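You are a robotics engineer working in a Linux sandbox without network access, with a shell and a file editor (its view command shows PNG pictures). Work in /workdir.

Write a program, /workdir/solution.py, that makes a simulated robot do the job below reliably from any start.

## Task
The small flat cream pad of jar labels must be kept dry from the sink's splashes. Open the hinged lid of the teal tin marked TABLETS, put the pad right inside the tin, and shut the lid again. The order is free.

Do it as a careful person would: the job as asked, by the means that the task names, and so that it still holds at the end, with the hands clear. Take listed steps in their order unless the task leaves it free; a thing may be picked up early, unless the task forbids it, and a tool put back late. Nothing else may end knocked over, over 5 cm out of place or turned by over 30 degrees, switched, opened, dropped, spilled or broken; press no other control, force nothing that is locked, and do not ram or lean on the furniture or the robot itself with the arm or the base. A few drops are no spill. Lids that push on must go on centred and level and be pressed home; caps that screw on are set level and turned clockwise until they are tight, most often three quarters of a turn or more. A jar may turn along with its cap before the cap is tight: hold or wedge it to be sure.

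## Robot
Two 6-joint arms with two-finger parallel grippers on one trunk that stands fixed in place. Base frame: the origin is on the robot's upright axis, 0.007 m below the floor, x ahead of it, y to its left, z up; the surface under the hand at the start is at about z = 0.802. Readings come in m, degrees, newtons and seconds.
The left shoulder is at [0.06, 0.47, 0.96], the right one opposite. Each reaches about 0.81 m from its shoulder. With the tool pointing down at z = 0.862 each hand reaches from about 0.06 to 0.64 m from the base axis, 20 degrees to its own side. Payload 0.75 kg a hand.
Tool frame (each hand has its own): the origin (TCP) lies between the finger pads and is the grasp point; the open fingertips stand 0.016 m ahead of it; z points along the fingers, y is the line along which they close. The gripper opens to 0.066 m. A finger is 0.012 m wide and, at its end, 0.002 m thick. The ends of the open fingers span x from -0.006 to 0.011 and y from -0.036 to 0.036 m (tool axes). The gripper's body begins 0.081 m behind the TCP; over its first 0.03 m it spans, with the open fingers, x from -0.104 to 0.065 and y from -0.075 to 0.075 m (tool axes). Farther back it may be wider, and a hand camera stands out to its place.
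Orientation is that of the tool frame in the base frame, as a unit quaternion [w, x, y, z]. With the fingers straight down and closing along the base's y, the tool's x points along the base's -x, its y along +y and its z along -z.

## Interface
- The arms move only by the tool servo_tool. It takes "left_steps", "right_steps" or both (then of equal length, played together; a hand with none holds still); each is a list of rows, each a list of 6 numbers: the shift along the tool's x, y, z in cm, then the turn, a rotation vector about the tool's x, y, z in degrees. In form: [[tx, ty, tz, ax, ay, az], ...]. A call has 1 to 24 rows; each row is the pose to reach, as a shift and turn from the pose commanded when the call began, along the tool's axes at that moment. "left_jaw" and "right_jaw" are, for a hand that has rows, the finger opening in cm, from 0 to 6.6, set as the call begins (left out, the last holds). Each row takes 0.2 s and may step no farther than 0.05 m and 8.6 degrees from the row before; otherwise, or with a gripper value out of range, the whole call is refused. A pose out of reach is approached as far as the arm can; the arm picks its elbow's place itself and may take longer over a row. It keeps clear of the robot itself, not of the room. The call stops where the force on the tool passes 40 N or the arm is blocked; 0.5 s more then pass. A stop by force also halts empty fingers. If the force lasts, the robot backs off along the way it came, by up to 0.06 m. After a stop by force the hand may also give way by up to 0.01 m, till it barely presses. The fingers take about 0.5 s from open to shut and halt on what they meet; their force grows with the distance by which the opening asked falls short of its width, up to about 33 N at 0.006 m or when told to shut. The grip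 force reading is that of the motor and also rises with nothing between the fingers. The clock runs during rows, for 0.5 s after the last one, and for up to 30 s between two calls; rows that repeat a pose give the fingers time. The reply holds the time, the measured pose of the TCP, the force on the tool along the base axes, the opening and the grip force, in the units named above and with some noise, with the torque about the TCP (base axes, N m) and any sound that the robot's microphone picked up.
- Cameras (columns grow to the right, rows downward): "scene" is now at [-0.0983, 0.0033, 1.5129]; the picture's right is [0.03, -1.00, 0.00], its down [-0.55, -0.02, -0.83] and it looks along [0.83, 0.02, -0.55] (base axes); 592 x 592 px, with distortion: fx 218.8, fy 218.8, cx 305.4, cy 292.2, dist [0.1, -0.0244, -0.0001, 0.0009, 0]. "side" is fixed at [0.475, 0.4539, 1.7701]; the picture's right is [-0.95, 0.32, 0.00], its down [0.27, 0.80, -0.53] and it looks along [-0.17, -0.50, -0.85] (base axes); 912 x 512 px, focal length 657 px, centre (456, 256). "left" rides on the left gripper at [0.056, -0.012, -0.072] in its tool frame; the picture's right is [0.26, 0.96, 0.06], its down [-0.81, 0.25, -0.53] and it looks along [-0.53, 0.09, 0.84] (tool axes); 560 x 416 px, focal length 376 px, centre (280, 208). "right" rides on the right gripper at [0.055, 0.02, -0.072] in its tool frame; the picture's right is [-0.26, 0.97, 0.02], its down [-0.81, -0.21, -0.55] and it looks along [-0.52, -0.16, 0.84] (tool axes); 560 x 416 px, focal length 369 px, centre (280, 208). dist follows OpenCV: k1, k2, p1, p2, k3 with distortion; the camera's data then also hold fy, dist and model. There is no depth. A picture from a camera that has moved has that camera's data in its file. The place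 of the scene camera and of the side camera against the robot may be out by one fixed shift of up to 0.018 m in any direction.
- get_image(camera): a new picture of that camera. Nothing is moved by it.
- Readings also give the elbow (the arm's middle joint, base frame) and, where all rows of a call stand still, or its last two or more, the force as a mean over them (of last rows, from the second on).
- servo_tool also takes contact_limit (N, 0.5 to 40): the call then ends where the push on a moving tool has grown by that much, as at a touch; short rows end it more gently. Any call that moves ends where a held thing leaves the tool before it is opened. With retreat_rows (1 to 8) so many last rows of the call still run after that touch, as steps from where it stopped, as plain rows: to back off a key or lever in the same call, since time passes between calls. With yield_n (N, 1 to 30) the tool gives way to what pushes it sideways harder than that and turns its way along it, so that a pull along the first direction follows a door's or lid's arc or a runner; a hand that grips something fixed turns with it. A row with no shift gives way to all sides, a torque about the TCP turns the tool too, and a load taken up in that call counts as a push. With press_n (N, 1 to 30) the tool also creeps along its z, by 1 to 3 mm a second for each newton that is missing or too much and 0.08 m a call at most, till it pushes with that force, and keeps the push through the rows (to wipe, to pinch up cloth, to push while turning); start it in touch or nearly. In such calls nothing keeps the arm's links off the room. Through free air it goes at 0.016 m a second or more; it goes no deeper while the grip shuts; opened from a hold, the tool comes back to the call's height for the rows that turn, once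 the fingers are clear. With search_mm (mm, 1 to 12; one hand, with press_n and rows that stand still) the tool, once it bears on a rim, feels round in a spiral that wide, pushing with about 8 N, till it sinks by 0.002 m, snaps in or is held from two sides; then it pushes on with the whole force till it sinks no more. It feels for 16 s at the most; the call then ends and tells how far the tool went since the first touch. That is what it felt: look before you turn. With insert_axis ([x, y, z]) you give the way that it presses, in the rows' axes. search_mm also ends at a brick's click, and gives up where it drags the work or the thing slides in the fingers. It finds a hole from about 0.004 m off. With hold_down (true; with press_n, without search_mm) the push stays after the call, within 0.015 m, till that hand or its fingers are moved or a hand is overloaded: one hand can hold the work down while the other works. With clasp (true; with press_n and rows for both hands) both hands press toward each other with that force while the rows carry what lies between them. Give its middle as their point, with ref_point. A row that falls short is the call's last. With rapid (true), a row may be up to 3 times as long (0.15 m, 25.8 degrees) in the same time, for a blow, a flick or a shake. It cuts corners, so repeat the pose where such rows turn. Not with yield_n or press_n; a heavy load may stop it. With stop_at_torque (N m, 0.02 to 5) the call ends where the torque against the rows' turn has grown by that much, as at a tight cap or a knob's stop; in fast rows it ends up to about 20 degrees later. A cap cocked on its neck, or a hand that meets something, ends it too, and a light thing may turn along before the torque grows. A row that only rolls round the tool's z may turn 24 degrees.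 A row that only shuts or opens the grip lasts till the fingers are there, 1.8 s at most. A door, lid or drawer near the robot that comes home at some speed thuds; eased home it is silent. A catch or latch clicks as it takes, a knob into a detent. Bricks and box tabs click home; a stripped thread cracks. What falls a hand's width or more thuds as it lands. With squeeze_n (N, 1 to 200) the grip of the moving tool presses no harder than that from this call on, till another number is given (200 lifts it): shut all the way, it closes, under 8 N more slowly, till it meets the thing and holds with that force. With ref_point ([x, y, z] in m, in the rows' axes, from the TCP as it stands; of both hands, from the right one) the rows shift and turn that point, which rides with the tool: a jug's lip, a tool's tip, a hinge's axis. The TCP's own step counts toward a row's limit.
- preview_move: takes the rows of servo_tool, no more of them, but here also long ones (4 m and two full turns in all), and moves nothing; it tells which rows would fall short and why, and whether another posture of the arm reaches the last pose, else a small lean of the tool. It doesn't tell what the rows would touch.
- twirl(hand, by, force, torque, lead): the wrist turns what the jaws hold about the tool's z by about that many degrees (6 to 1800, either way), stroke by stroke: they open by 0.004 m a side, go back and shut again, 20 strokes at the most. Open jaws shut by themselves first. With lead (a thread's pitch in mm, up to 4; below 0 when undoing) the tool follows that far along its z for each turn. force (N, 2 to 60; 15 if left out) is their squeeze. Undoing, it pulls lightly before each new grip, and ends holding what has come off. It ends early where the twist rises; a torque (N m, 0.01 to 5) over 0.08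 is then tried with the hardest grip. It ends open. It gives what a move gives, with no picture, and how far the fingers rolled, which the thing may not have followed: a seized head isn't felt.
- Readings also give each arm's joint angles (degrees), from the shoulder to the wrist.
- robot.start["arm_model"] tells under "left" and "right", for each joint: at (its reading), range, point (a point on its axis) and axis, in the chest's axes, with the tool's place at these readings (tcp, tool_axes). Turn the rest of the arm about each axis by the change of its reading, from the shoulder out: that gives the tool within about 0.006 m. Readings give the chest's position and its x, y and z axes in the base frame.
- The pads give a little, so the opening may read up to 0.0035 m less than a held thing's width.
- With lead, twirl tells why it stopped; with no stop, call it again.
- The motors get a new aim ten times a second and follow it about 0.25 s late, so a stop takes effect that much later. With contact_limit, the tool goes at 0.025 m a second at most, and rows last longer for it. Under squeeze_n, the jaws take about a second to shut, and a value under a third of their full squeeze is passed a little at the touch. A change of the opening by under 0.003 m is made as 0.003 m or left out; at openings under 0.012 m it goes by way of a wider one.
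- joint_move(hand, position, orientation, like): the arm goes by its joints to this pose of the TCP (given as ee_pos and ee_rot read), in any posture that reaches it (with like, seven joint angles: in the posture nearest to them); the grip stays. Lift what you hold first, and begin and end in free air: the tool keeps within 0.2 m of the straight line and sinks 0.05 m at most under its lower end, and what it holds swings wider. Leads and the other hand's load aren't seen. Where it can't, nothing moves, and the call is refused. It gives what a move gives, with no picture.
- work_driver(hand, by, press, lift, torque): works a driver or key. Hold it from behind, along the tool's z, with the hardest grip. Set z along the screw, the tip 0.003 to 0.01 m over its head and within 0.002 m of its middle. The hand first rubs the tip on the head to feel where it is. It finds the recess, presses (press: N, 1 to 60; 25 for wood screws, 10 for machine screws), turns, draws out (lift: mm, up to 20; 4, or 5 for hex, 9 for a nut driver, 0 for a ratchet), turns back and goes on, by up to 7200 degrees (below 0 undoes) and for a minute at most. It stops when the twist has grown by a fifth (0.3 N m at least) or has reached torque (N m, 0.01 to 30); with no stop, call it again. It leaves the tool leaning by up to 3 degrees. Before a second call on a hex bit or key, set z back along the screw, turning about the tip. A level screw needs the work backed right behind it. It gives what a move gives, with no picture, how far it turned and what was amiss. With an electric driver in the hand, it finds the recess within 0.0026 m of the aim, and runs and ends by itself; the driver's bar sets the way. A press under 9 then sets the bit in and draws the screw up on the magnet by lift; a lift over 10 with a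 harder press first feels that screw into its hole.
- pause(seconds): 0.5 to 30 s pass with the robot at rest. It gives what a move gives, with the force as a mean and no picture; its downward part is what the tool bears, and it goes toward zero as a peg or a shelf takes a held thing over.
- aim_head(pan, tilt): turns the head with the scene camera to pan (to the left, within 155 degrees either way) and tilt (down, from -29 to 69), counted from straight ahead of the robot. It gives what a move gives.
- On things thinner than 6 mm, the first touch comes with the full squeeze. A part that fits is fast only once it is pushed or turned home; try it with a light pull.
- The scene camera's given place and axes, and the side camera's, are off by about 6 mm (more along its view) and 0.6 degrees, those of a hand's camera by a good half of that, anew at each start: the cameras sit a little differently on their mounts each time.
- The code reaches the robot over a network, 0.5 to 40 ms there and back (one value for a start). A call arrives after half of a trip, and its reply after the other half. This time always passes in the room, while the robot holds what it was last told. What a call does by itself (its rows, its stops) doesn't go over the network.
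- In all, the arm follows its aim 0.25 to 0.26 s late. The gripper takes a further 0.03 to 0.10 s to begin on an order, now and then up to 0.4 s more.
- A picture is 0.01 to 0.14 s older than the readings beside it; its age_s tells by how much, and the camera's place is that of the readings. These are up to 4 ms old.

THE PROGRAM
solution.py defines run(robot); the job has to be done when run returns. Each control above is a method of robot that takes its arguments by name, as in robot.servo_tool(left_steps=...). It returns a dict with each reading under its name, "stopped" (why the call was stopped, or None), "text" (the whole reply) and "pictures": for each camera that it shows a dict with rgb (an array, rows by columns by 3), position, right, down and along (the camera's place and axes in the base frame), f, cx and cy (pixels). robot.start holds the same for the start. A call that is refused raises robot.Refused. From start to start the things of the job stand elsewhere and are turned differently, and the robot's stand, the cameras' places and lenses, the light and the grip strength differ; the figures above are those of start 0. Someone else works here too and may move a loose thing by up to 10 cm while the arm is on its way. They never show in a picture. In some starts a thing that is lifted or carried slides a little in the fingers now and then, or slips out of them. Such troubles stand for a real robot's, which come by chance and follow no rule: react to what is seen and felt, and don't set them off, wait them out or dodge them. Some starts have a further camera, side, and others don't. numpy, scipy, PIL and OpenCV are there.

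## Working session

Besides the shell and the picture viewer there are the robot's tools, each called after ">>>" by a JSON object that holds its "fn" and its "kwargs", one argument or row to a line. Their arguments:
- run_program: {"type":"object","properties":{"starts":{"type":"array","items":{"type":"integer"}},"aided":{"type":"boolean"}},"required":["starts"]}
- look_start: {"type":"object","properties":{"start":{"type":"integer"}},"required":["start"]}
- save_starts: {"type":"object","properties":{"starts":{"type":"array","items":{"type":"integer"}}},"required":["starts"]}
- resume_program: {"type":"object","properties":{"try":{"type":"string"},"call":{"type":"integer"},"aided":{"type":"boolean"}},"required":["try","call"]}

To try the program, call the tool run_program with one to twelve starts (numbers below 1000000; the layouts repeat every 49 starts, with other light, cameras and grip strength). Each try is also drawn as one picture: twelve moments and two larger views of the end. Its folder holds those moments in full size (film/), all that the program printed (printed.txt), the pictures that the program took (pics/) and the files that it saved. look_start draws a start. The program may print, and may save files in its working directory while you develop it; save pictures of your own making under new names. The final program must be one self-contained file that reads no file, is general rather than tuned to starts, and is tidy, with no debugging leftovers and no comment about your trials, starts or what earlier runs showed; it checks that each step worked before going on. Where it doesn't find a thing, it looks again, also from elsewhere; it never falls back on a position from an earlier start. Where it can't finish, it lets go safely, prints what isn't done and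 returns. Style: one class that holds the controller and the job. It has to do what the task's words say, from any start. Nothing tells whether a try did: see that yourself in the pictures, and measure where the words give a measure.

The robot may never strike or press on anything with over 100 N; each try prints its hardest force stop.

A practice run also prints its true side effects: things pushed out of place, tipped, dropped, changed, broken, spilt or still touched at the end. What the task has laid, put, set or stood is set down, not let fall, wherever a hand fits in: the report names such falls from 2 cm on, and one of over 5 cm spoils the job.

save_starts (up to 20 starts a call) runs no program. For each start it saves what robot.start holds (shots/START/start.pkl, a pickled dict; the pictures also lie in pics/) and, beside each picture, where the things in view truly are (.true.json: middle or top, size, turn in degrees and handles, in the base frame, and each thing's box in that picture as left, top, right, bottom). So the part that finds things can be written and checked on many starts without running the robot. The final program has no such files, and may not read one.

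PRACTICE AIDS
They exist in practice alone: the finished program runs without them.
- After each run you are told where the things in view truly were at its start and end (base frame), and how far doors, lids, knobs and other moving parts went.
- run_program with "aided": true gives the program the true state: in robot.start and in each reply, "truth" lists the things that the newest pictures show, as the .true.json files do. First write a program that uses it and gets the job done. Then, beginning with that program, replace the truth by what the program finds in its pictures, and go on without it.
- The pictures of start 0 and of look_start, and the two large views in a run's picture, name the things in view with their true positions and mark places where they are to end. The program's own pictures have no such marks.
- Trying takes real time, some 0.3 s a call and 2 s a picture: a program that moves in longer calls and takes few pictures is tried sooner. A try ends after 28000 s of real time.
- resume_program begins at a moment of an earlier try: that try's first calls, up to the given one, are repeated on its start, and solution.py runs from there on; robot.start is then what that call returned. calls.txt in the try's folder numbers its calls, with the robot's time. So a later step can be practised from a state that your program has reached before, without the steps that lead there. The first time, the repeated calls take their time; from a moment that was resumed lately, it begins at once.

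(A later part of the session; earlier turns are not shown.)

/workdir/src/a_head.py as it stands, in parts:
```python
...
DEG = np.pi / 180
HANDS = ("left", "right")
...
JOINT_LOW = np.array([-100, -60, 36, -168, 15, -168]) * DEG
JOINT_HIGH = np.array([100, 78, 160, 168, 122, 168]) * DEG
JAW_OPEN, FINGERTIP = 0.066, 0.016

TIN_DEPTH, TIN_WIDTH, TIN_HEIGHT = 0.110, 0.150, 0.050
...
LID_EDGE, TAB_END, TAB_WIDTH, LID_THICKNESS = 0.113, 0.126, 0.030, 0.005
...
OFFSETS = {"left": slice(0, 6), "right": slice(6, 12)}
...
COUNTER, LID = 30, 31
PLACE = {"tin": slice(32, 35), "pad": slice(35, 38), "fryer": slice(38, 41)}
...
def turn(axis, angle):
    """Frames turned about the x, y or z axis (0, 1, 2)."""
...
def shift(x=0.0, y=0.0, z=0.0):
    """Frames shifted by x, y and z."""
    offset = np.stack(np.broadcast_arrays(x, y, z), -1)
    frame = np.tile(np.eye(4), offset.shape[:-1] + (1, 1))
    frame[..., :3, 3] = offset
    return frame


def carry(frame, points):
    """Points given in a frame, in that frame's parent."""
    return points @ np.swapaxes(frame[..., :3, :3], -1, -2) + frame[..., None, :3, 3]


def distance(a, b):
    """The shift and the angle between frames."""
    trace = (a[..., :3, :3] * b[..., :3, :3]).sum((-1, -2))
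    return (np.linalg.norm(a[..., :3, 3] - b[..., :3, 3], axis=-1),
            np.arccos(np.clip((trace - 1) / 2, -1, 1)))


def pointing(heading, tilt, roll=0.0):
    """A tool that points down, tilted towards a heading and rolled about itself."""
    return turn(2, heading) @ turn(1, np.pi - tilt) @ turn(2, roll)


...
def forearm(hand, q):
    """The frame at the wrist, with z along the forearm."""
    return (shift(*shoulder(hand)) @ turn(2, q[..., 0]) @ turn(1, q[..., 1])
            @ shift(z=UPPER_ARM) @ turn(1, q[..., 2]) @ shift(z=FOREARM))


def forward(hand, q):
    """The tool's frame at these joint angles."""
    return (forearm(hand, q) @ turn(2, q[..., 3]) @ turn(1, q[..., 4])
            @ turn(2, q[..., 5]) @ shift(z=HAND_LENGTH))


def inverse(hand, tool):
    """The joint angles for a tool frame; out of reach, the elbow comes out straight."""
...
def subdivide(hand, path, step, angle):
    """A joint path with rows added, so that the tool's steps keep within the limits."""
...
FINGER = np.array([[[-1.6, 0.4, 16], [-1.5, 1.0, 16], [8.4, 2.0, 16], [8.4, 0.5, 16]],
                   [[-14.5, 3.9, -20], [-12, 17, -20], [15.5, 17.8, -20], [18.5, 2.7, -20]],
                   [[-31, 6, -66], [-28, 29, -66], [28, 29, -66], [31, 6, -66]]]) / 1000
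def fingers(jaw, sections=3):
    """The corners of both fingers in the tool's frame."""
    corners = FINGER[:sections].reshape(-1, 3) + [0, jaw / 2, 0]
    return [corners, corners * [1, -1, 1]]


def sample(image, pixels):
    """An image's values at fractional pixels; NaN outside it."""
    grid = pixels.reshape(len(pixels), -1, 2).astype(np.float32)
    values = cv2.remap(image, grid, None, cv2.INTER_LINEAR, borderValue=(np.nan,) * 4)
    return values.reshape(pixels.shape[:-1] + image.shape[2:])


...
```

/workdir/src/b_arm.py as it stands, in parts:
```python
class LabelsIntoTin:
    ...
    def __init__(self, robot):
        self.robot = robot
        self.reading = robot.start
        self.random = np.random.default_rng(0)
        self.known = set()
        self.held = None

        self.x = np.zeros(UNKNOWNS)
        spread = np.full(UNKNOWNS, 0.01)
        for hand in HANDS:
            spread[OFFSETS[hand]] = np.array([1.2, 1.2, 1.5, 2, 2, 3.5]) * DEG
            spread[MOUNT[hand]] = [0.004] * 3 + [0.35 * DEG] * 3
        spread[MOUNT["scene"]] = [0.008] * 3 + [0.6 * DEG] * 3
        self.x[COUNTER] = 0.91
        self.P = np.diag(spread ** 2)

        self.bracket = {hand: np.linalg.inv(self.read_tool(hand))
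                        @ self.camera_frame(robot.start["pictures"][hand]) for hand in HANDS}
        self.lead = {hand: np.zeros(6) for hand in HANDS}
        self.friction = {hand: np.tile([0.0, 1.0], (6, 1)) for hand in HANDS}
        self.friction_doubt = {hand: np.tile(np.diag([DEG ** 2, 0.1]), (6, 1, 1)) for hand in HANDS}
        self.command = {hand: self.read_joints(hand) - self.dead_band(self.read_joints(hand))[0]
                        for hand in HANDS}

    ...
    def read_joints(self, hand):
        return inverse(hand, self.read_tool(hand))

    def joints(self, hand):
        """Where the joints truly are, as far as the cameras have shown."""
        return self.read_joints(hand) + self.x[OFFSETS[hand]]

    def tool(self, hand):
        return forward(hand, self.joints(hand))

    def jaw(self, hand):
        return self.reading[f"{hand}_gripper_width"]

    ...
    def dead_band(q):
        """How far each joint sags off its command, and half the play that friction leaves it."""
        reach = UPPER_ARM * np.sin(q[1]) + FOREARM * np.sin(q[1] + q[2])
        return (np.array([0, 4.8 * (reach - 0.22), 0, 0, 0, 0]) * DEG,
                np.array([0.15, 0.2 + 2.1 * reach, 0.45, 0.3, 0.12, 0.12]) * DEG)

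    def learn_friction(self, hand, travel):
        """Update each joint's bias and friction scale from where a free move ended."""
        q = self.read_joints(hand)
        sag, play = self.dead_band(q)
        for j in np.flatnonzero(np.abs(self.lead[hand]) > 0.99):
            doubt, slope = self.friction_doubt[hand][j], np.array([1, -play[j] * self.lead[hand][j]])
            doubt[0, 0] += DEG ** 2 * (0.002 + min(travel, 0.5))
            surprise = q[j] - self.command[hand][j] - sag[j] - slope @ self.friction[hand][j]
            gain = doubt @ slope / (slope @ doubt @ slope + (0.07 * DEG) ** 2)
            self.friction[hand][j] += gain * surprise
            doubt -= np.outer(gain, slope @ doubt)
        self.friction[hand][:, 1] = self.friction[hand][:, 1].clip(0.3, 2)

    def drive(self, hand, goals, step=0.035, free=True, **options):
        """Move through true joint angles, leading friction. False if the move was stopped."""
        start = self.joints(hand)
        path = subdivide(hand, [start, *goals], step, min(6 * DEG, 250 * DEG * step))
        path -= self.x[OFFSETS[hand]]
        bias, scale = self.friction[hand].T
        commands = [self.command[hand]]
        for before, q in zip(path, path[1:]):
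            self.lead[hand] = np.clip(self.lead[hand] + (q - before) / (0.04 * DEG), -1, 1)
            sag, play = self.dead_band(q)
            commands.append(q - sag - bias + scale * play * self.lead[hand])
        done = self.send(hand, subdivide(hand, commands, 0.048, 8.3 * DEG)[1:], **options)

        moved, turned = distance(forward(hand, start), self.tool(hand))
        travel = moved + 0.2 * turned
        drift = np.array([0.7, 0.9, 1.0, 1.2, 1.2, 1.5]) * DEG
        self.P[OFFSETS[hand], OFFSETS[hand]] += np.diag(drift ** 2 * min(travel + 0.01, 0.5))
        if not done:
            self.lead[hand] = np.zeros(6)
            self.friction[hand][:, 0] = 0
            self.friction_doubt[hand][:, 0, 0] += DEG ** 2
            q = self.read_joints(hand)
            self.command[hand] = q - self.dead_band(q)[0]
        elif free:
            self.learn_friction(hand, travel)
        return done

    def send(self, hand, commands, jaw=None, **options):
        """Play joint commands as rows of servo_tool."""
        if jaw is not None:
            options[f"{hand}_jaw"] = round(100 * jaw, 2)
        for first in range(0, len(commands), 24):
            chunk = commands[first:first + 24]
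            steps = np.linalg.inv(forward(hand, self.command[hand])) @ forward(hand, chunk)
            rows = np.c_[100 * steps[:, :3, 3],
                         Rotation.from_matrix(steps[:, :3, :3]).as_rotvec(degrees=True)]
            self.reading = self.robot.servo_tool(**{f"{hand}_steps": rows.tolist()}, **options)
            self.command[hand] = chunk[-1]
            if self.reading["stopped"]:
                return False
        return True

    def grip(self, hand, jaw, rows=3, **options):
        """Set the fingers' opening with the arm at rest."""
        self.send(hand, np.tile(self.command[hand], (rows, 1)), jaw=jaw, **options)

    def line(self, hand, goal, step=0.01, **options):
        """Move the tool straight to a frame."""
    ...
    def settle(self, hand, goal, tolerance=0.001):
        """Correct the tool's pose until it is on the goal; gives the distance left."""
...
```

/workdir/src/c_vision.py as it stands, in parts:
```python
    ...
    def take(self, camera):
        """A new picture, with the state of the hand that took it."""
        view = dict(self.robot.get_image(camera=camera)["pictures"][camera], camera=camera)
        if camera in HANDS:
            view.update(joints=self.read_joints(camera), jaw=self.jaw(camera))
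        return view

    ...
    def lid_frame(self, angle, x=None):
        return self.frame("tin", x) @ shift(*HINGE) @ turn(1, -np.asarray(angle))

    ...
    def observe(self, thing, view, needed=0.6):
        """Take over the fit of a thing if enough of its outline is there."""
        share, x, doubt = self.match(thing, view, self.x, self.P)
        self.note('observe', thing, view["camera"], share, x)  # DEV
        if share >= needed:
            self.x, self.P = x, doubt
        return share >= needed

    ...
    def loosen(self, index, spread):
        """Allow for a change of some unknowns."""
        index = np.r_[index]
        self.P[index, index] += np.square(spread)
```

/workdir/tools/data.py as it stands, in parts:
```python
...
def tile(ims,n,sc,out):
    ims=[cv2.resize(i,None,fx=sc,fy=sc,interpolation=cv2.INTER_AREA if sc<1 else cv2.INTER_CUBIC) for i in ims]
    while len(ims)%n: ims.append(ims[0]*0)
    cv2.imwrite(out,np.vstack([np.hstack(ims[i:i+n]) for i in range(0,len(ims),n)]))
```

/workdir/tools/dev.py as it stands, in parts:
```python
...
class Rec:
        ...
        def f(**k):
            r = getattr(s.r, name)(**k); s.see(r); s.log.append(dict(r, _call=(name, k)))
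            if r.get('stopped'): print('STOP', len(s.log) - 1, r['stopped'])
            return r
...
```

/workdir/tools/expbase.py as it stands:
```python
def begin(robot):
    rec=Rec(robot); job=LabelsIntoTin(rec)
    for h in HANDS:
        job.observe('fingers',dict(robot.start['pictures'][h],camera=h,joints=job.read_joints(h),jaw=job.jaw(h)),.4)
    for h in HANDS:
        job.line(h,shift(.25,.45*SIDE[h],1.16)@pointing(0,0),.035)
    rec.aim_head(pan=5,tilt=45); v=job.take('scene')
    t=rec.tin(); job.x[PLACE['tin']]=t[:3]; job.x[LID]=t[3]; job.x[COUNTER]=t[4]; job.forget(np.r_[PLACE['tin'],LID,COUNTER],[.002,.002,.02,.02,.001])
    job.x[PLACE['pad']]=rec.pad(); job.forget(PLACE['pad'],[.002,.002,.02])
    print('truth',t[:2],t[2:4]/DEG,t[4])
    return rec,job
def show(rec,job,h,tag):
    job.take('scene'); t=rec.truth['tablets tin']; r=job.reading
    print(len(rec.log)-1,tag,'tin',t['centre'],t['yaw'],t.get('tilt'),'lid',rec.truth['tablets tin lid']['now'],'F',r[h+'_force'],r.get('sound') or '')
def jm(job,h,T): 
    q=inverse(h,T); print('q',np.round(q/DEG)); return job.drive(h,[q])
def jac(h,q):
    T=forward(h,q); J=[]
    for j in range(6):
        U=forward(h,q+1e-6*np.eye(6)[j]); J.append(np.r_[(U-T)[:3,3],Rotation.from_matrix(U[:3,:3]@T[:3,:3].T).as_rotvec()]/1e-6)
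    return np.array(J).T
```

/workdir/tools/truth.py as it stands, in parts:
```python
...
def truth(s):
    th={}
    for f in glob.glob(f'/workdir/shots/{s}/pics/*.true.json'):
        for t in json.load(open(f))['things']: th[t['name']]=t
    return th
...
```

```bash
cd /workdir; python3 - <<'EOF'
s=open('src/a_head.py').read()
s=s.replace('''def sample(image, pixels):''','''def grid(xs, ys, zs, radius):
    """Balls (x, y, z, radius) on a grid given in millimetres."""
    return np.array([[x, y, z, radius] for x in xs for y in ys for z in zs]) / 1000


def finger_balls():
    """Points all over one finger, closer together towards its tip."""
    heights = np.array([16, 13, 10, 6, 2, -3, -9, -16, -24, -33, -43, -54, -66]) / 1000
    corners = np.array([[[np.interp(z, FINGER[::-1, 0, 2], FINGER[::-1, corner, axis])
                          for axis in range(3)] for corner in range(4)] for z in heights])
    middles = (corners + np.roll(corners, 1, 1))[:, 1::2] / 2
    points = np.concatenate([corners, middles], 1).reshape(-1, 3)
    return np.c_[points, 0.06 * (0.006 - points[:, 2]).clip(0)]


FINGER_BALLS = finger_balls()
HAND_BALLS = np.vstack([
    grid((-17, 5, 27), (-67, -45, -22, 0, 22, 45, 67), (-89, -112), 11),
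    grid((-96, -76, -56, -38), (-14, 14), (-94, -114, -134), 11),
    grid((-60, -30), (0,), (-150,), 22),
    grid((54,), (-14, 20), (-78, -96), 17),
    grid((0,), (0,), (-135, -165, -200), 40)])
FOREARM_BALLS = grid((0,), (0,), range(-40, -301, -40), 36)


def arm_balls(hand, q, jaw):
    """The centres and radii of balls that cover the fingers, the hand and the forearm."""
    finger = FINGER_BALLS + [0, jaw / 2, 0, 0]
    balls = np.vstack([finger, finger * [1, -1, 1, 1], HAND_BALLS])
    return (np.concatenate([carry(forward(hand, q), balls[:, :3]),
                            carry(forearm(hand, q), FOREARM_BALLS[:, :3])], -2),
            np.r_[balls[:, 3], FOREARM_BALLS[:, 3]])


def block(frame, low, high):
    """A box with these bounds in a frame, as its own frame and half its size."""
    low, high = np.array(low), np.array(high)
    return frame @ shift(*(low + high) / 2), (high - low) / 2


def gap(points, box):
    """The distance of points from a box, negative inside it."""
    frame, half = box
    outside = np.abs((points - frame[..., None, :3, 3]) @ frame[..., :3, :3]) - half
    x, y, z = np.moveaxis(outside, -1, 0)
    deepest = np.maximum(np.maximum(x, y), z)
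    return np.sqrt(x.clip(0) ** 2 + y.clip(0) ** 2 + z.clip(0) ** 2) + np.minimum(deepest, 0)


def ease(q):
    """How far joint angles are within their limits."""
    return np.minimum(q - JOINT_LOW, JOINT_HIGH - q).min(-1)


def sample(image, pixels):''')
open('src/a_head.py','w').write(s)
s=open('src/b_arm.py').read()
a=s.index("        self.friction = {hand"); b=s.index("        self.command = {hand")
s=s[:a]+'''        self.friction = {hand: np.ones(6) for hand in HANDS}
        self.friction_doubt = {hand: np.tile(np.diag([DEG ** 2, 0.1]), (6, 1, 1)) for hand in HANDS}
'''+s[b:]
a=s.index("    def learn_friction"); b=s.index("    def send(")
s=s[:a]+'''    def learn_friction(self, hand, travel):
        """Correct each joint's believed command and friction by where a free move ended."""
        q = self.read_joints(hand)
        sag, play = self.dead_band(q)
        lag = play * self.lead[hand]
        surprise = q - (self.command[hand] + sag - self.friction[hand] * lag)
        change = np.zeros((6, 2))
        for j, doubt in enumerate(self.friction_doubt[hand]):
            doubt[0, 0] += DEG ** 2 * (0.002 + min(travel, 0.5))
            slope = np.array([1, -lag[j]])
            noise = 0.07 * DEG + 2 * play[j] * (abs(self.lead[hand][j]) < 1)
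            gain = doubt @ slope / (slope @ doubt @ slope + noise ** 2)
            change[j] = gain * surprise[j]
            doubt -= np.outer(gain, slope @ doubt)
        self.command[hand] = self.command[hand] + change[:, 0]
        self.friction[hand] = np.clip(self.friction[hand] + change[:, 1], 0.3, 2)

    def lose_command(self, hand):
        """After the robot has changed its command by itself, take the measured pose for it."""
        self.command[hand] = self.read_joints(hand)
        self.lead[hand] = np.zeros(6)
        self.friction_doubt[hand][:, 0, 0] += DEG ** 2

    def drive(self, hand, goals, step=0.035, free=True, **options):
        """Move through true joint angles, leading friction. False if the move was stopped."""
        start = self.joints(hand)
        path = subdivide(hand, [start, *goals], step, min(6 * DEG, 250 * DEG * step))
        path -= self.x[OFFSETS[hand]]
        commands = [self.command[hand]]
        for before, q in zip(path, path[1:]):
            self.lead[hand] = np.clip(self.lead[hand] + (q - before) / (0.04 * DEG), -1, 1)
            sag, play = self.dead_band(q)
            commands.append(q - sag + self.friction[hand] * play * self.lead[hand])
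        done = self.send(hand, subdivide(hand, commands, 0.048, 8.3 * DEG)[1:], **options)

        moved, turned = distance(forward(hand, start), self.tool(hand))
        travel = moved + 0.2 * turned
        self.loosen(OFFSETS[hand], JOINT_DRIFT * np.sqrt(min(travel + 0.01, 0.5)))
        if done and free:
            self.learn_friction(hand, travel)
        return done

'''+s[b:]
s=s.replace('''            if self.reading["stopped"]:
                return False''','''            if self.reading["stopped"]:
                self.lose_command(hand)
                return False''')
open('src/b_arm.py','w').write(s)
s=open('src/a_head.py').read()
s=s.replace("JAW_OPEN, FINGERTIP","JOINT_DRIFT = np.array([0.6, 0.7, 0.8, 1.2, 1.2, 1.5]) * DEG\nJAW_OPEN, FINGERTIP")
open('src/a_head.py','w').write(s)
EOF
cat > src/d_plan.py <<'EOF'
    # ---------------------------------------------------------------- planning

    def room(self):
        """The counter, the fryer with its two handles, and the space left to the tap."""
        fryer, floor = self.frame("fryer"), shift(z=self.x[COUNTER])
        return [block(floor, (-1, -2, -1), (2, 2, 0)),
                block(floor, (0.62, -1, 0), (1, -0.36, 0.5)),
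                block(fryer, (-0.022, -0.185, 0), (0.28, 0.185, 0.305)),
                block(fryer, (-0.087, -0.101, 0.04), (0, -0.074, 0.14)),
                block(fryer, (-0.087, 0.074, 0.04), (0, 0.101, 0.14))]

    def tin_body(self):
        half = np.array([TIN_DEPTH, TIN_WIDTH]) / 2
        return block(self.frame("tin"), (*-half, 0), (*half, TIN_HEIGHT))

    def tin_lid(self, angle):
        """The lid and its tab at an angle."""
        lid, half = self.lid_frame(angle), TIN_WIDTH / 2 + 0.001
        return [block(lid, (0, -half, -0.0005), (LID_EDGE, half, LID_THICKNESS)),
                block(lid, (LID_EDGE, -TAB_WIDTH / 2, 0.001), (TAB_END, TAB_WIDTH / 2, LID_THICKNESS))]

    @staticmethod
    def clearance(balls, boxes):
        centres, radii = balls
        return np.min([(gap(centres, box) - radii).min(-1) for box in boxes], 0)

    def best(self, rate, low, high, count=1500):
        """Search a range of parameters for the best rated ones."""
        low, high = np.array(low, float), np.array(high, float)
        trials = self.random.uniform(low, high, (count, len(low)))
        for spread in (0.15, 0.08, 0.05, 0.03, 0.015, None):
            scores = rate(trials)
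            order = np.argsort(-scores)[:12]
            if spread is None:
                return scores[order[0]], trials[order[0]]
            children = np.repeat(trials[order], 20, 0)
            children += spread * (high - low) * self.random.normal(size=children.shape)
            trials = np.vstack([trials[order], children.clip(low, high)])

EOF
cat >> tools/expbase.py <<'EOF'
def fryer_truth(rec,job):
    a=np.array(rec.truth['left fryer dial']['centre'][:2]); b=np.array(rec.truth['right fryer dial']['centre'][:2]); d=a-b
    job.x[PLACE['fryer']]=[*(a+b)/2,np.arctan2(d[1],d[0])-np.pi/2]
EOF
cat > /tmp/e.py <<'EOF'
def run(robot):
    rec,job=begin(robot); fryer_truth(rec,job)
    try:
        yaw=job.x[PLACE['tin']][2]; h='left' if np.sin(yaw)>0 else 'right'; g='right' if h=='left' else 'left'
        def pinch(up=0): return shift(z=up)@job.lid_frame(0)@shift(.122,0,-.004)@pointing(np.pi,25*DEG,0)@shift(-.0034,0,-.016)
        def hold(p,up=0):
            R=pointing(p[...,1],p[...,2],p[...,3]); tip=np.where(R[...,2,0]>0,-.0016,.0084)
            c=carry(job.lid_frame(0),np.stack([0*p[...,0]+.006,p[...,0],0*p[...,0]+.0053+up],-1)[...,None,:])[...,0,:]
            return shift(*c.T)@R@shift(-tip,0,-.016)
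        qh=inverse(h,pinch()); other=arm_balls(h,qh,.045); print('pinch',qh/DEG,job.clearance(other,job.room()))
        def rate(p):
            q=inverse(g,hold(p)); B=arm_balls(g,q,0)
            d=(np.linalg.norm(B[0][:,156::2,None]-other[0][156::2],axis=-1)-B[1][156::2,None]-other[1][156::2]).min((1,2))
            return np.minimum(np.minimum(job.clearance(B,job.room()),d).clip(None,.025),ease(q)*.2)-.01*p[:,2]-.05*abs(p[:,0])
        sc,p=job.best(rate,[-.05,-np.pi,0,-np.pi],[.05,np.pi,.9,np.pi]); print('hold',sc,p,inverse(g,hold(p))/DEG)
        job.grip(h,.05); job.grip(g,.04)
        jm(job,g,hold(p,.1)); job.observe('tin',job.take(g),.4)
        jm(job,h,pinch(.09)); job.observe('tin',job.take(h),.4)
        job.line(h,pinch(.025)); job.observe('tin',job.take(h),.4); job.settle(h,pinch(.02))
        job.line(g,hold(p,.02)); job.observe('tin',job.take(g),.4); job.grip(g,0); job.settle(g,hold(p,.008))
        job.line(h,pinch(),.005); print('err',((job.tool(h)-pinch())[:3,3]*1000).round(1)); job.grip(h,0,5); print('jaw',job.jaw(h),job.reading[h+'_grasp_force']); job.take(h); show(rec,job,h,'pinched')
        job.line(g,hold(p,0),.003,free=False); print('f0',job.reading[g+'_force'])
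        axis=job.tool(g)[:3,:3].T@[0,0,-1]
        r=job.reading=rec.servo_tool(**{g+'_steps':[[0]*6]*10},press_n=20,insert_axis=axis.tolist(),hold_down=True); print(r['text'][:r['text'].find('left_ee')],r[g+'_force'],((job.tool(g)-hold(p))[:3,3]*1000).round(1))
        fw=job.frame('tin')[:3,0]; F=job.frame('tin')[:3,:3].T
        job.line(h,pinch(.002),.003,free=False)
        for i in range(9):
            job.send(h,inverse(h,shift(*(.001*fw+[0,0,.003]))@forward(h,job.command[h]))[None]); print('  tool',(F@(job.tool(h)-pinch())[:3,3]*1000).round(1),'hold',job.reading[g+'_force'],(F@(job.tool(g)-hold(p))[:3,3]*1000).round(1),'sound' in job.reading['text'],end=' '); show(rec,job,h,i)
            if rec.truth['tablets tin lid']['now']>6: break
        job.take(h); job.take(g); job.lose_command(g)
        job.grip(h,.05); job.line(g,hold(p,.06)); print('err',((job.tool(g)-hold(p,.06))[:3,3]*1000).round(1)); job.line(h,pinch(.08)); show(rec,job,h,'off')
    finally: pickle.dump(rec.log,open('log.pkl','wb'))
EOF
cat src/a_head.py src/b_arm.py src/c_vision.py src/d_plan.py tools/dev.py tools/expbase.py /tmp/e.py > solution.py
```

```text
(no output)
```

>>> {"fn": "run_program", "kwargs": {
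  "starts": [13,2],
  "aided": true
}}

```text
start 13: the program ran to its end; ended at 48 s after 49 calls; force stops 0; side effects: none; picture: runs/012_start13/film.png
truly, at the start (base frame, m): tablets tin lid middle [0.416, -0.039, 0.96], turned to -0.0 degrees (shut 0.0, open 100.0); pad of jar labels middle [0.415, 0.239, 0.91], turned 21.0 degrees; tablets tin middle [0.416, -0.04, 0.932], turned 172.0 degrees; right fryer dial middle [0.632, 0.032, 1.154], turned to 0.0 degrees (shut 0.0, open 240.0); left fryer dial middle [0.647, 0.206, 1.154], turned to 0.0 degrees (shut 0.0, open 240.0); washing-up bowl middle [0.495, -0.717, 0.871], turned -95.0 degrees
truly, at the end (base frame, m): tablets tin lid middle [0.415, -0.037, 0.963], turned to 2.6 degrees (shut 0.0, open 100.0); pad of jar labels middle [0.415, 0.239, 0.91], turned 21.0 degrees; tablets tin middle [0.415, -0.037, 0.932], turned 173.0 degrees; dishwasher tablet middle [0.413, -0.061, 0.918], turned -91.0 degrees; dishwasher tablet middle [0.46, -0.068, 0.918], turned -97.0 degrees; dishwasher tablet middle [0.364, -0.055, 0.918], turned -97.0 degrees; dishwasher tablet middle [0.417, -0.013, 0.918], turned -92.0 degrees; dishwasher tablet middle [0.464, -0.02, 0.918], turned -92.0 degrees; dishwasher tablet middle [0.372, -0.007, 0.918], turned -95.0 degrees; right fryer dial middle [0.632, 0.032, 1.154], turned to 0.0 degrees (shut 0.0, open 240.0); right fryer drawer middle [0.674, 0.028, 0.984], slid to 0.0 (shut 0.0, open 0.2); left fryer dial middle [0.647, 0.206, 1.154], turned to 0.0 degrees (shut 0.0, open 240.0); left fryer drawer middle [0.689, 0.203, 0.984], slid to 0.0 (shut 0.0, open 0.2); air fryer middle [0.774, 0.108, 1.059], turned -95.0 degrees
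truly, parts that move: tablets tin lid turns from 0 (shut) to 100 (open) degrees: -0 at the start, -0 to 6.5 on the way, 2.6 at the end; right fryer dial turns from 0 (shut) to 240 (open) degrees: 0 at the start, 0 to 0 on the way, 0 at the end; left fryer dial turns from 0 (shut) to 240 (open) degrees: 0 at the start, 0 to 0 on the way, 0 at the end; right fryer drawer slides from 0 (shut) to 200 (open) mm: 0 at the start, 0 to 0 on the way, 0 at the end; left fryer drawer slides from 0 (shut) to 200 (open) mm: 0 at the start, 0 to 0 on the way, 0 at the end
0 fingers/left 0.61 mount [ 1.3 -0.3 -0.6]
0 fingers/right 0.94 mount [-4.1  3.  -0.5]
truth [ 0.416 -0.04 ] [82. -0.] 0.907
pinch [-43.5253  46.2706  47.6408 -21.1851  72.1324  58.5516] 0.03831764578686907
hold 0.0242705987085553 [-0.0146 -2.7627  0.     -0.7847] [ 45.7644  44.9355  44.5824   0.0011  90.4847 159.0983]
q [ 46.  58.   0.   0. 122. 159.]
8 tin/right 0.53 at 0.416 -0.040 82 z0 0.907 lid -0.1 rel [-5.6 11.1  5.5] dq [ 0.6 -0.3 -0.3  1.1 -0.1 -0.4]
q [-44.  49.  25. -20.  91.  52.]
10 tin/left 0.89 at 0.416 -0.040 82 z0 0.907 lid 0.2 rel [-0.7  5.5  6.4] dq [ 1.  -0.3  0.  -1.9  1.2 -1.7]
12 tin/left 0.80 at 0.416 -0.040 82 z0 0.907 lid 0.2 rel [ 1.2  0.5 -1. ] dq [ 1.  -0.1 -0.2 -2.1  1.2 -1.6]
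17 tin/right 0.92 at 0.416 -0.040 82 z0 0.907 lid 0.2 rel [-0.1 -5.   3.8] dq [-0.4 -0.9  0.2  2.  -0.7 -0.4]
err [-0.3 -1.2  0.9]
jaw 0.0313 22.0
26 pinched tin [0.416, -0.04, 0.932] 172.0 0 lid -0.0 F [7.7, -5.2, 7.9] 
f0 [13.9, 12.7, 20.0]
time_s: 37.1
 [10.7, 9.9, 30.3] [ 1.1 -0.8  5.4]
  tool [-0.7  0.6  0.2] hold [10.1, 9.4, 30.1] [-0.1 -1.2  5.5] False 31 0 tin [0.416, -0.04, 0.932] 172.0 0 lid 0.0 F [14.6, -17.2, -4.0] 
  tool [-0.2  1.4  0.9] hold [10.2, 9.5, 27.3] [ 0.5 -1.   5.8] False 33 1 tin [0.416, -0.039, 0.932] 173.0 0 lid 0.2 F [3.0, -6.4, -12.7] 
  tool [0.5 1.9 1.2] hold [8.6, 8.7, 28.1] [ 1.4 -0.8  5.8] False 35 2 tin [0.416, -0.038, 0.932] 173.0 0 lid 0.4 F [4.7, -8.2, -13.4] 
  tool [0.7 2.2 7. ] hold [12.2, 13.0, 31.6] [ 1.5 -0.9  5.8] False 37 3 tin [0.416, -0.038, 0.932] 173.0 0 lid 3.1 F [3.3, -6.4, -11.2] 
  tool [0.9 2.4 8.1] hold [10.9, 11.2, 31.2] [ 1.7 -0.9  5.8] False 39 4 tin [0.416, -0.038, 0.932] 173.0 0 lid 3.8 F [3.7, -9.2, -11.6] 
  tool [ 1.2  3.2 10.7] hold [11.9, 12.0, 29.9] [ 2.1 -1.   5.7] False 41 5 tin [0.416, -0.037, 0.932] 174.0 0 lid 4.9 F [4.4, -10.0, -11.6] 
  tool [ 1.4  3.7 14.5] hold [11.5, 11.4, 30.3] [ 2.3 -1.   5.7] False 43 6 tin [0.416, -0.036, 0.932] 174.0 0 lid 6.5 F [3.5, -9.7, -12.1] 
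err [ -0.3  -0.8 -25.4]
49 off tin [0.415, -0.037, 0.932] 173.0 0 lid 2.6 F [-12.2, 13.3, -6.5]

start 2: the program ran to its end; ended at 48 s after 54 calls; force stops 0; side effects: none; picture: runs/012_start2/film.png
truly, at the start (base frame, m): tablets tin lid middle [0.373, 0.051, 0.966], turned to -0.0 degrees (shut 0.0, open 100.0); pad of jar labels middle [0.382, 0.239, 0.915], turned -98.0 degrees; tablets tin middle [0.373, 0.052, 0.937], turned 19.0 degrees; left fryer dial middle [0.543, 0.268, 1.16], turned to 0.0 degrees (shut 0.0, open 240.0); right fryer dial middle [0.557, 0.094, 1.16], turned to 0.0 degrees (shut 0.0, open 240.0); left fryer drawer middle [0.585, 0.272, 0.989], slid to 0.0 (shut 0.0, open 0.2); right fryer drawer middle [0.599, 0.097, 0.989], slid to 0.0 (shut 0.0, open 0.2); washing-up bowl middle [0.541, -0.667, 0.876], turned -86.0 degrees; air fryer middle [0.685, 0.192, 1.065], turned -86.0 degrees
truly, at the end (base frame, m): tablets tin lid middle [0.377, 0.039, 0.966], turned to -0.0 degrees (shut 0.0, open 100.0); pad of jar labels middle [0.382, 0.239, 0.915], turned -98.0 degrees; tablets tin middle [0.377, 0.04, 0.937], turned 18.0 degrees; right fryer dial middle [0.557, 0.094, 1.16], turned to 0.0 degrees (shut 0.0, open 240.0); right fryer drawer middle [0.599, 0.097, 0.989], slid to 0.0 (shut 0.0, open 0.2); left fryer dial middle [0.543, 0.268, 1.16], turned to 0.0 degrees (shut 0.0, open 240.0); left fryer drawer middle [0.585, 0.272, 0.989], slid to 0.0 (shut 0.0, open 0.2); air fryer middle [0.685, 0.192, 1.065], turned -86.0 degrees
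truly, parts that move: tablets tin lid turns from 0 (shut) to 100 (open) degrees: -0 at the start, -0 to 0.1 on the way, -0 at the end; left fryer dial turns from 0 (shut) to 240 (open) degrees: 0 at the start, 0 to 0 on the way, 0 at the end; right fryer dial turns from 0 (shut) to 240 (open) degrees: 0 at the start, 0 to 0 on the way, 0 at the end; left fryer drawer slides from 0 (shut) to 200 (open) mm: 0 at the start, 0 to 0 on the way, 0 at the end; right fryer drawer slides from 0 (shut) to 200 (open) mm: 0 at the start, 0 to 0 on the way, 0 at the end
0 fingers/left 0.72 mount [-1.1  4.  -0.4]
0 fingers/right 1.00 mount [ 1.9 -3.8 -4.2]
truth [0.373 0.052] [-71.  -0.] 0.912
pinch [ 46.1125  46.9804  45.4476  22.7443  76.6543 -66.0636] 0.04488690869129652
hold 0.024369297919073708 [-0.0126  1.2547  0.     -0.3006] [ -52.0926   32.6591   63.7464    0.       83.5944 -141.2054]
q [ -52.   34.   42.    0.  104. -141.]
8 tin/left 0.90 at 0.373 0.052 -71 z0 0.912 lid -0.6 rel [  9.2 -17.4   0.2] dq [ 0.2 -0.7  0.6 -1.2  2.2  1.1]
q [ 46.  51.  20.  22.  96. -58.]
10 tin/right 0.68 at 0.374 0.051 -70 z0 0.912 lid -0.9 rel [ -9.6   6.4 -12. ] dq [ 1.2  0.7  0.3 -3.3 -1.  -0.2]
12 tin/right 0.49 at 0.374 0.051 -70 z0 0.912 lid -0.8 rel [ 1.  -0.6  0.3] dq [ 1.3  0.6  0.3 -3.4 -1.  -0.2]
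18 tin/left 0.75 at 0.373 0.051 -70 z0 0.912 lid -0.8 rel [0.8 5.  1.4] dq [ 1.4 -0.4 -0.1 -2.6  2.5  1. ]
err [-0.7  0.7  0.3]
jaw 0.0313 21.5
27 pinched tin [0.373, 0.052, 0.937] 20.0 0 lid 0.0 F [4.2, 6.2, -0.6] 
f0 [2.2, -3.3, 8.2]
time_s: 35.5
 [-1.2, -1.3, 23.7] [ 0.1  0.1 -0.6]
  tool [ 0.8 -0.5  0.9] hold [1.3, -1.6, 24.5] [ 0.9  0.3 -0.6] False 32 0 tin [0.374, 0.05, 0.937] 19.0 0 lid 0.1 F [-2.1, -0.5, -7.1] 
  tool [ 1.3 -0.6  2.4] hold [1.5, -4.4, 26.6] [ 1.3  0.3 -0.7] False 34 1 tin [0.374, 0.05, 0.938] 19.0 1 lid 0.1 F [-1.9, -0.9, -14.0] 
  tool [ 1.3 -1.   5.5] hold [3.0, -4.5, 26.1] [ 1.4  0.4 -0.7] False 36 2 tin [0.374, 0.049, 0.939] 19.0 2 lid 0.1 F [-2.5, 0.3, -13.8] 
  tool [ 1.5 -1.2  8.5] hold [3.0, -4.2, 26.5] [ 1.4  0.4 -0.7] False 38 3 tin [0.374, 0.048, 0.941] 19.0 4 lid 0.1 F [-4.7, 0.0, -15.3] 
  tool [ 2.4 -1.1 12. ] hold [2.7, -4.1, 23.5] [ 2.5  0.6 -0.8] False 40 4 tin [0.375, 0.046, 0.942] 19.0 6 lid 0.1 F [-4.0, 0.8, -13.5] 
  tool [ 2.3 -1.  15.3] hold [3.9, -4.6, 28.4] [ 2.9  0.8 -0.9] False 42 5 tin [0.375, 0.045, 0.944] 19.0 7 lid 0.1 F [-4.5, -0.1, -14.0] 
  tool [ 2.7 -1.2 15.7] hold [3.3, -5.7, 27.4] [ 2.8  0.8 -0.9] False 44 6 tin [0.375, 0.045, 0.944] 19.0 8 lid 0.1 F [-2.7, 2.6, -14.4] 
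  tool [ 2.6 -1.6 19.5] hold [3.1, -5.1, 24.7] [ 3.1  0.8 -1. ] False 46 7 tin [0.376, 0.044, 0.946] 18.0 9 lid 0.1 F [-3.1, 2.5, -12.4] 
  tool [ 2.8 -1.5 23.1] hold [3.1, -5.6, 25.6] [ 3.3  0.7 -1.3] False 48 8 tin [0.376, 0.042, 0.948] 18.0 12 lid 0.1 F [-4.1, 2.7, -13.8] 
err [  0.9   1.  -24.3]
54 off tin [0.377, 0.04, 0.937] 18.0 0 lid -0.0 F [-19.1, -18.5, -10.9]
```

```bash
cd /workdir; cat > /tmp/e.py <<'EOF'
MODE='front'
def run(robot):
    rec,job=begin(robot); fryer_truth(rec,job)
    try:
        yaw=job.x[PLACE['tin']][2]; sg=np.sign(np.sin(yaw))
        g='left' if sg>0 else 'right'; h='right' if g=='left' else 'left'
        if MODE=='side': g,h=h,g
        th=-28*DEG if MODE=='front' else 25*DEG
        def pinch(up=0): return job.lid_frame(0)@shift(.1245 if th<0 else .122,0,-.002 if th<0 else -.004)@pointing(np.pi,th,np.pi*(th<0))@shift(-.0034,0,-.016-up)
        def wall(): return job.frame('tin')@(shift(.055,sg*.045,0)@turn(2,np.pi) if MODE=='front' else shift(.04,sg*.075,0)@turn(2,-sg*np.pi/2))
        TIP=np.vstack([f[:4] for f in fingers(0)])
        def hold(p,back=0,up=0):
            R=pointing(p[...,1],p[...,2],p[...,3]); c=carry(R,TIP); c=np.take_along_axis(c,c[...,0].argmax(-1)[...,None,None],-2)[...,0,:]
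            return wall()@shift(-back,0,p[...,0]+up)@shift(*(-c).T)@R
        qh=inverse(h,pinch()); other=arm_balls(h,qh,.045); print('pinch',qh/DEG,job.clearance(other,job.room()))
        def rate(p):
            q=inverse(g,hold(p)); B=arm_balls(g,q,0)
            d=(np.linalg.norm(B[0][:,::4,None]-other[0][::4],axis=-1)-B[1][::4,None]-other[1][::4]).min((1,2))
            return np.minimum(np.minimum(np.minimum(job.clearance(B,job.room()),d),3*job.clearance(B,job.tin_lid(0)+job.tin_lid(.2))).clip(None,.02),ease(q)*.1)-.005*abs(p[:,1])
        sc,p=job.best(rate,[.022,-1.1,.5,-np.pi],[.035,1.1,1.2,np.pi]); print('hold',sc,p,inverse(g,hold(p))/DEG)
        job.grip(h,.05); job.grip(g,.04)
        jm(job,g,hold(p,.04,.06)); job.observe('tin',job.take(g),.4)
        jm(job,h,pinch(.09)); job.observe('tin',job.take(h),.4)
        job.line(h,pinch(.025)); job.observe('tin',job.take(h),.4); job.settle(h,pinch(.02))
        job.line(g,hold(p,.02)); job.observe('tin',job.take(g),.4); job.grip(g,0); job.settle(g,hold(p,.008))
        job.line(h,pinch(),.005); print('err',((job.tool(h)-pinch())[:3,3]*1000).round(1)); job.grip(h,0,5); print('jaw',job.jaw(h),job.reading[h+'_grasp_force']); job.take(h); show(rec,job,h,'pinched')
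        n=wall()[:3,0]; F=wall()[:3,:3].T
        def push(hand,d): job.send(hand,inverse(hand,shift(*d)@forward(hand,job.command[hand]))[None].repeat(2,0))
        def rep(i): print('  tool',(F@(job.tool(h)-pinch())[:3,3]*1000).round(1),'hold',(F@job.reading[g+'_force']).round(0),(F@(job.tool(g)-hold(p))[:3,3]*1000).round(1),end=' '); show(rec,job,h,i)
        job.line(g,hold(p,0),.003,free=False); job.line(h,shift(*(-.001*n+[0,0,.001]))@pinch(),.003,free=False); rep('touch')
        for i in range(3): push(g,.003*n); push(h,-.003*n); rep('sq')
        for i in range(12):
            push(h,[0,0,.002]); rep(i)
            if rec.truth['tablets tin lid']['now']>5: break
        job.take(h); job.take(g)
        for i in range(3): push(g,-.003*n); push(h,.003*n)
        job.grip(h,.05); job.line(g,hold(p,.03,.01)); job.line(h,pinch(.08)); show(rec,job,h,'off')
    finally: pickle.dump(rec.log,open('log.pkl','wb'))
EOF
cat src/a_head.py src/b_arm.py src/c_vision.py src/d_plan.py tools/dev.py tools/expbase.py /tmp/e.py > solution.py
```

```text
(no output)
```

>>> {"fn": "run_program", "kwargs": {
  "starts": [2,13],
  "aided": true
}}

```text
start 2: the program ran to its end; ended at 61 s after 73 calls; force stops 1, the hardest at 40 N; side effects: none; picture: runs/013_start2/film.png
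truly, at the start (base frame, m): tablets tin lid middle [0.373, 0.051, 0.966], turned to -0.0 degrees (shut 0.0, open 100.0); pad of jar labels middle [0.382, 0.239, 0.915], turned -98.0 degrees; tablets tin middle [0.373, 0.052, 0.937], turned 19.0 degrees; left fryer dial middle [0.543, 0.268, 1.16], turned to 0.0 degrees (shut 0.0, open 240.0); right fryer dial middle [0.557, 0.094, 1.16], turned to 0.0 degrees (shut 0.0, open 240.0); left fryer drawer middle [0.585, 0.272, 0.989], slid to 0.0 (shut 0.0, open 0.2); right fryer drawer middle [0.599, 0.097, 0.989], slid to 0.0 (shut 0.0, open 0.2); washing-up bowl middle [0.541, -0.667, 0.876], turned -86.0 degrees; air fryer middle [0.685, 0.192, 1.065], turned -86.0 degrees
truly, at the end (base frame, m): tablets tin lid middle [0.374, 0.054, 0.966], turned to -0.0 degrees (shut 0.0, open 100.0); pad of jar labels middle [0.382, 0.239, 0.915], turned -98.0 degrees; tablets tin middle [0.374, 0.055, 0.937], turned 19.0 degrees; right fryer dial middle [0.557, 0.094, 1.16], turned to 0.0 degrees (shut 0.0, open 240.0); right fryer drawer middle [0.599, 0.097, 0.989], slid to 0.0 (shut 0.0, open 0.2); left fryer dial middle [0.543, 0.268, 1.16], turned to 0.0 degrees (shut 0.0, open 240.0); left fryer drawer middle [0.585, 0.272, 0.989], slid to 0.0 (shut 0.0, open 0.2); air fryer middle [0.685, 0.192, 1.065], turned -86.0 degrees
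truly, parts that move: tablets tin lid turns from 0 (shut) to 100 (open) degrees: -0 at the start, -0 to 0.1 on the way, -0 at the end; left fryer dial turns from 0 (shut) to 240 (open) degrees: 0 at the start, 0 to 0 on the way, 0 at the end; right fryer dial turns from 0 (shut) to 240 (open) degrees: 0 at the start, 0 to 0 on the way, 0 at the end; left fryer drawer slides from 0 (shut) to 200 (open) mm: 0 at the start, 0 to 0 on the way, 0 at the end; right fryer drawer slides from 0 (shut) to 200 (open) mm: 0 at the start, 0 to 0 on the way, 0 at the end
1.9 -2.3  5.1]
jaw 0.0312 20.6
25 pinched tin [0.374, 0.052, 0.937] 20.0 0 lid -0.0 F [-8.5, 13.2, 0.4] 
STOP 26 stopped in row 4 (right hand): the force on the tool passed its limit at 40 N (the readings are from after the stop); the commanded pose is now the measured one
  tool [-3.6  0.3  4.9] hold [ 1. -4.  2.] [-10.7  -3.2   1.4] 28 touch tin [0.374, 0.052, 0.937] 20.0 0 lid -0.0 F [10.9, -16.5, 8.6] 
  tool [-2.9  0.   5.2] hold [-2.  3.  2.] [-10.6  -3.3   1.4] 31 sq tin [0.374, 0.053, 0.937] 20.0 0 lid -0.0 F [-6.5, 10.0, 0.0] 
  tool [-2.8 -0.2  5.1] hold [-7.  4.  3.] [-10.5  -4.2   0.9] 34 sq tin [0.374, 0.053, 0.937] 20.0 0 lid -0.0 F [-12.2, 18.8, -0.3] 
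  tool [-5.7 -0.7  4.9] hold [-11.  13.   1.] [-10.1  -4.7   0.9] 37 sq tin [0.376, 0.051, 0.937] 20.0 0 lid -0.0 F [-13.1, 19.3, 0.3] 
  tool [-5.9 -0.7  4.9] hold [-10.  13.   0.] [-10.1  -4.7   0.9] 39 0 tin [0.376, 0.051, 0.937] 20.0 0 lid -0.0 F [-12.9, 17.0, 0.6] 
  tool [-5.8 -0.8  5. ] hold [-11.  14.   1.] [-10.1  -4.7   0.9] 41 1 tin [0.376, 0.051, 0.937] 20.0 0 lid 0.0 F [-12.0, 17.9, -1.3] 
  tool [-5.7 -0.7  5.3] hold [-10.  13.   1.] [-10.1  -4.7   0.9] 43 2 tin [0.376, 0.051, 0.937] 20.0 0 lid 0.0 F [-13.1, 17.5, -2.0] 
  tool [-5.3 -0.8  6.4] hold [-11.  12.   0.] [-10.1  -4.8   1. ] 45 3 tin [0.376, 0.051, 0.938] 20.0 1 lid 0.1 F [-12.6, 18.7, -2.2] 
  tool [-5.8 -1.   8.9] hold [-11.  13.   1.] [-10.1  -4.8   1. ] 47 4 tin [0.376, 0.05, 0.939] 20.0 2 lid 0.1 F [-13.3, 19.2, -7.7] 
  tool [-5.6 -0.9 10.2] hold [-12.  13.   1.] [-10.1  -4.8   1. ] 49 5 tin [0.376, 0.05, 0.939] 19.0 2 lid 0.1 F [-12.6, 17.7, -7.7] 
  tool [-5.3 -0.7 11.5] hold [-11.  13.   1.] [-10.1  -4.8   1. ] 51 6 tin [0.376, 0.05, 0.94] 19.0 3 lid 0.1 F [-12.9, 17.2, -8.1] 
  tool [-5.3 -0.5 12.4] hold [-11.  12.   1.] [-10.1  -4.8   1. ] 53 7 tin [0.376, 0.05, 0.941] 19.0 3 lid 0.1 F [-13.0, 17.8, -8.7] 
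  tool [-5.3 -0.5 14.3] hold [-11.  13.   1.] [-10.1  -4.8   1. ] 55 8 tin [0.376, 0.049, 0.942] 19.0 4 lid 0.1 F [-11.5, 16.5, -8.5] 
  tool [-5.3 -0.6 16.1] hold [-12.  14.   0.] [-10.1  -4.8   1. ] 57 9 tin [0.376, 0.049, 0.942] 19.0 5 lid 0.1 F [-11.9, 17.3, -8.2] 
  tool [-5.6 -0.3 18.6] hold [-11.  12.  -0.] [-10.1  -4.8   1. ] 59 10 tin [0.377, 0.048, 0.944] 19.0 6 lid 0.1 F [-11.8, 16.8, -7.9] 
  tool [-5.5 -0.3 20.6] hold [-11.  13.   0.] [-10.1  -4.8   1. ] 61 11 tin [0.377, 0.047, 0.944] 19.0 7 lid 0.1 F [-11.7, 17.1, -7.8] 
73 off tin [0.374, 0.055, 0.937] 19.0 0 lid -0.0 F [12.4, -16.3, 3.8]

start 13: the program ran to its end; ended at 64 s after 74 calls; force stops 1, the hardest at 40 N; side effects: none; picture: runs/013_start13/film.png
truly, at the start (base frame, m): tablets tin lid middle [0.416, -0.039, 0.96], turned to -0.0 degrees (shut 0.0, open 100.0); pad of jar labels middle [0.415, 0.239, 0.91], turned 21.0 degrees; tablets tin middle [0.416, -0.04, 0.932], turned 172.0 degrees; right fryer dial middle [0.632, 0.032, 1.154], turned to 0.0 degrees (shut 0.0, open 240.0); left fryer dial middle [0.647, 0.206, 1.154], turned to 0.0 degrees (shut 0.0, open 240.0); washing-up bowl middle [0.495, -0.717, 0.871], turned -95.0 degrees
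truly, at the end (base frame, m): tablets tin lid middle [0.428, -0.045, 0.96], turned to -0.0 degrees (shut 0.0, open 100.0); pad of jar labels middle [0.415, 0.239, 0.91], turned 21.0 degrees; tablets tin middle [0.428, -0.046, 0.932], turned 178.0 degrees; dishwasher tablet middle [0.378, -0.068, 0.918], turned -92.0 degrees; right fryer dial middle [0.632, 0.032, 1.154], turned to 0.0 degrees (shut 0.0, open 240.0); right fryer drawer middle [0.674, 0.028, 0.984], slid to 0.0 (shut 0.0, open 0.2); left fryer drawer middle [0.689, 0.203, 0.984], slid to 0.0 (shut 0.0, open 0.2); left fryer dial middle [0.647, 0.206, 1.154], turned to 0.0 degrees (shut 0.0, open 240.0); air fryer middle [0.774, 0.108, 1.059], turned -95.0 degrees
truly, parts that move: tablets tin lid turns from 0 (shut) to 100 (open) degrees: -0 at the start, -0 to 0.1 on the way, -0 at the end; right fryer dial turns from 0 (shut) to 240 (open) degrees: 0 at the start, 0 to 0 on the way, 0 at the end; left fryer dial turns from 0 (shut) to 240 (open) degrees: 0 at the start, 0 to 0 on the way, 0 at the end; left fryer drawer slides from 0 (shut) to 200 (open) mm: 0 at the start, 0 to 0 on the way, 0 at the end; right fryer drawer slides from 0 (shut) to 200 (open) mm: 0 at the start, 0 to 0 on the way, 0 at the end; dishwasher door turns from 0 (shut) to 88 (open) degrees: -0 at the start, -0 to -0 on the way, -0 at the end
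r [-0.8  1.   4.9]
jaw 0.031 22.1
26 pinched tin [0.418, -0.039, 0.932] 172.0 0 lid -0.0 F [-14.1, -15.0, 0.3] 
  tool [-2.3 -0.4  4.4] hold [-13. -11.   2.] [-2.9  3.  -1.3] 29 touch tin [0.418, -0.039, 0.932] 173.0 0 lid -0.0 F [-15.8, -19.9, -0.4] 
  tool [-2.7  0.8  4.8] hold [-15. -12.   2.] [-1.8  4.7 -1.8] 32 sq tin [0.42, -0.04, 0.932] 174.0 0 lid -0.0 F [-21.2, -26.6, -0.1] 
  tool [-4.8  2.9  4.1] hold [-18. -12.   2.] [-0.7  6.3 -2. ] 35 sq tin [0.425, -0.039, 0.934] 176.0 2 lid -0.0 F [-21.4, -28.4, 0.8] 
  tool [-6.   4.8  3.7] hold [-19. -13.   1.] [ 1.   6.8 -4. ] 38 sq tin [0.428, -0.04, 0.936] 177.0 4 lid -0.0 F [-20.9, -29.4, -0.6] 
  tool [-6.   4.9  3.8] hold [-19. -13.   2.] [ 1.2  6.6 -4. ] 40 0 tin [0.429, -0.04, 0.936] 177.0 5 lid -0.0 F [-21.0, -28.9, -0.2] 
  tool [-5.9  4.9  3.8] hold [-17. -13.   3.] [ 1.4  6.4 -4. ] 42 1 tin [0.429, -0.04, 0.936] 178.0 4 lid -0.0 F [-15.1, -23.0, 0.1] 
  tool [-5.7  4.9  3.9] hold [-18. -12.   2.] [ 1.8  6.4 -4. ] 44 2 tin [0.429, -0.04, 0.936] 178.0 4 lid -0.0 F [-18.3, -25.4, -2.5] 
  tool [-5.3  5.   4. ] hold [-18. -12.   2.] [ 2.2  6.  -3.8] 46 3 tin [0.429, -0.041, 0.935] 178.0 4 lid -0.0 F [-20.4, -30.1, -4.5] 
  tool [-5.2  5.1  4.1] hold [-17. -13.   2.] [ 2.3  5.7 -3.8] 48 4 tin [0.429, -0.041, 0.935] 178.0 4 lid 0.0 F [-22.3, -30.9, -5.3] 
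  tool [-5.2  5.2  4.6] hold [-15. -13.   1.] [ 4.   4.3 -3.2] 50 5 tin [0.432, -0.04, 0.932] -179.0 0 lid 0.0 F [-21.7, -30.6, -6.9] 
  tool [-5.2  5.2  4.7] hold [-15. -12.   1.] [ 4.3  4.1 -3.1] 52 6 tin [0.432, -0.04, 0.932] -179.0 0 lid 0.1 F [-22.7, -31.6, -8.5] 
STOP 53 stopped in row 2 (right hand): the force on the tool passed its limit at 40 N (the readings are from after the stop); the commanded pose is now the measured one
  tool [-5.3  5.3  4.8] hold [-2. -5. -1.] [ 4.2  3.8 -3.3] 54 7 tin [0.433, -0.04, 0.932] -179.0 0 lid 0.1 F [3.7, 4.3, 1.0] 
  tool [-5.3  5.3  4.9] hold [-1. -5. -0.] [ 4.2  3.8 -3.4] 56 8 tin [0.433, -0.04, 0.932] -179.0 0 lid 0.1 F [-5.9, -6.8, -1.4] 
  tool [-4.4  4.7  4.8] hold [-2. -5. -1.] [ 4.2  3.8 -3.4] 58 9 tin [0.432, -0.041, 0.932] -179.0 0 lid 0.0 F [-14.4, -17.1, -7.1] 
  tool [-3.1  5.2  5.4] hold [-3. -5. -2.] [ 4.   4.  -3.5] 60 10 tin [0.43, -0.042, 0.932] 179.0 0 lid 0.1 F [-17.6, -20.2, -9.1] 
  tool [-2.6  5.4  7.2] hold [-2. -4. -2.] [ 3.9  4.  -3.6] 62 11 tin [0.43, -0.042, 0.933] 179.0 1 lid 0.1 F [-17.3, -20.1, -10.6] 
74 off tin [0.428, -0.046, 0.932] 178.0 0 lid -0.0 F [20.3, 20.8, 7.7]
```

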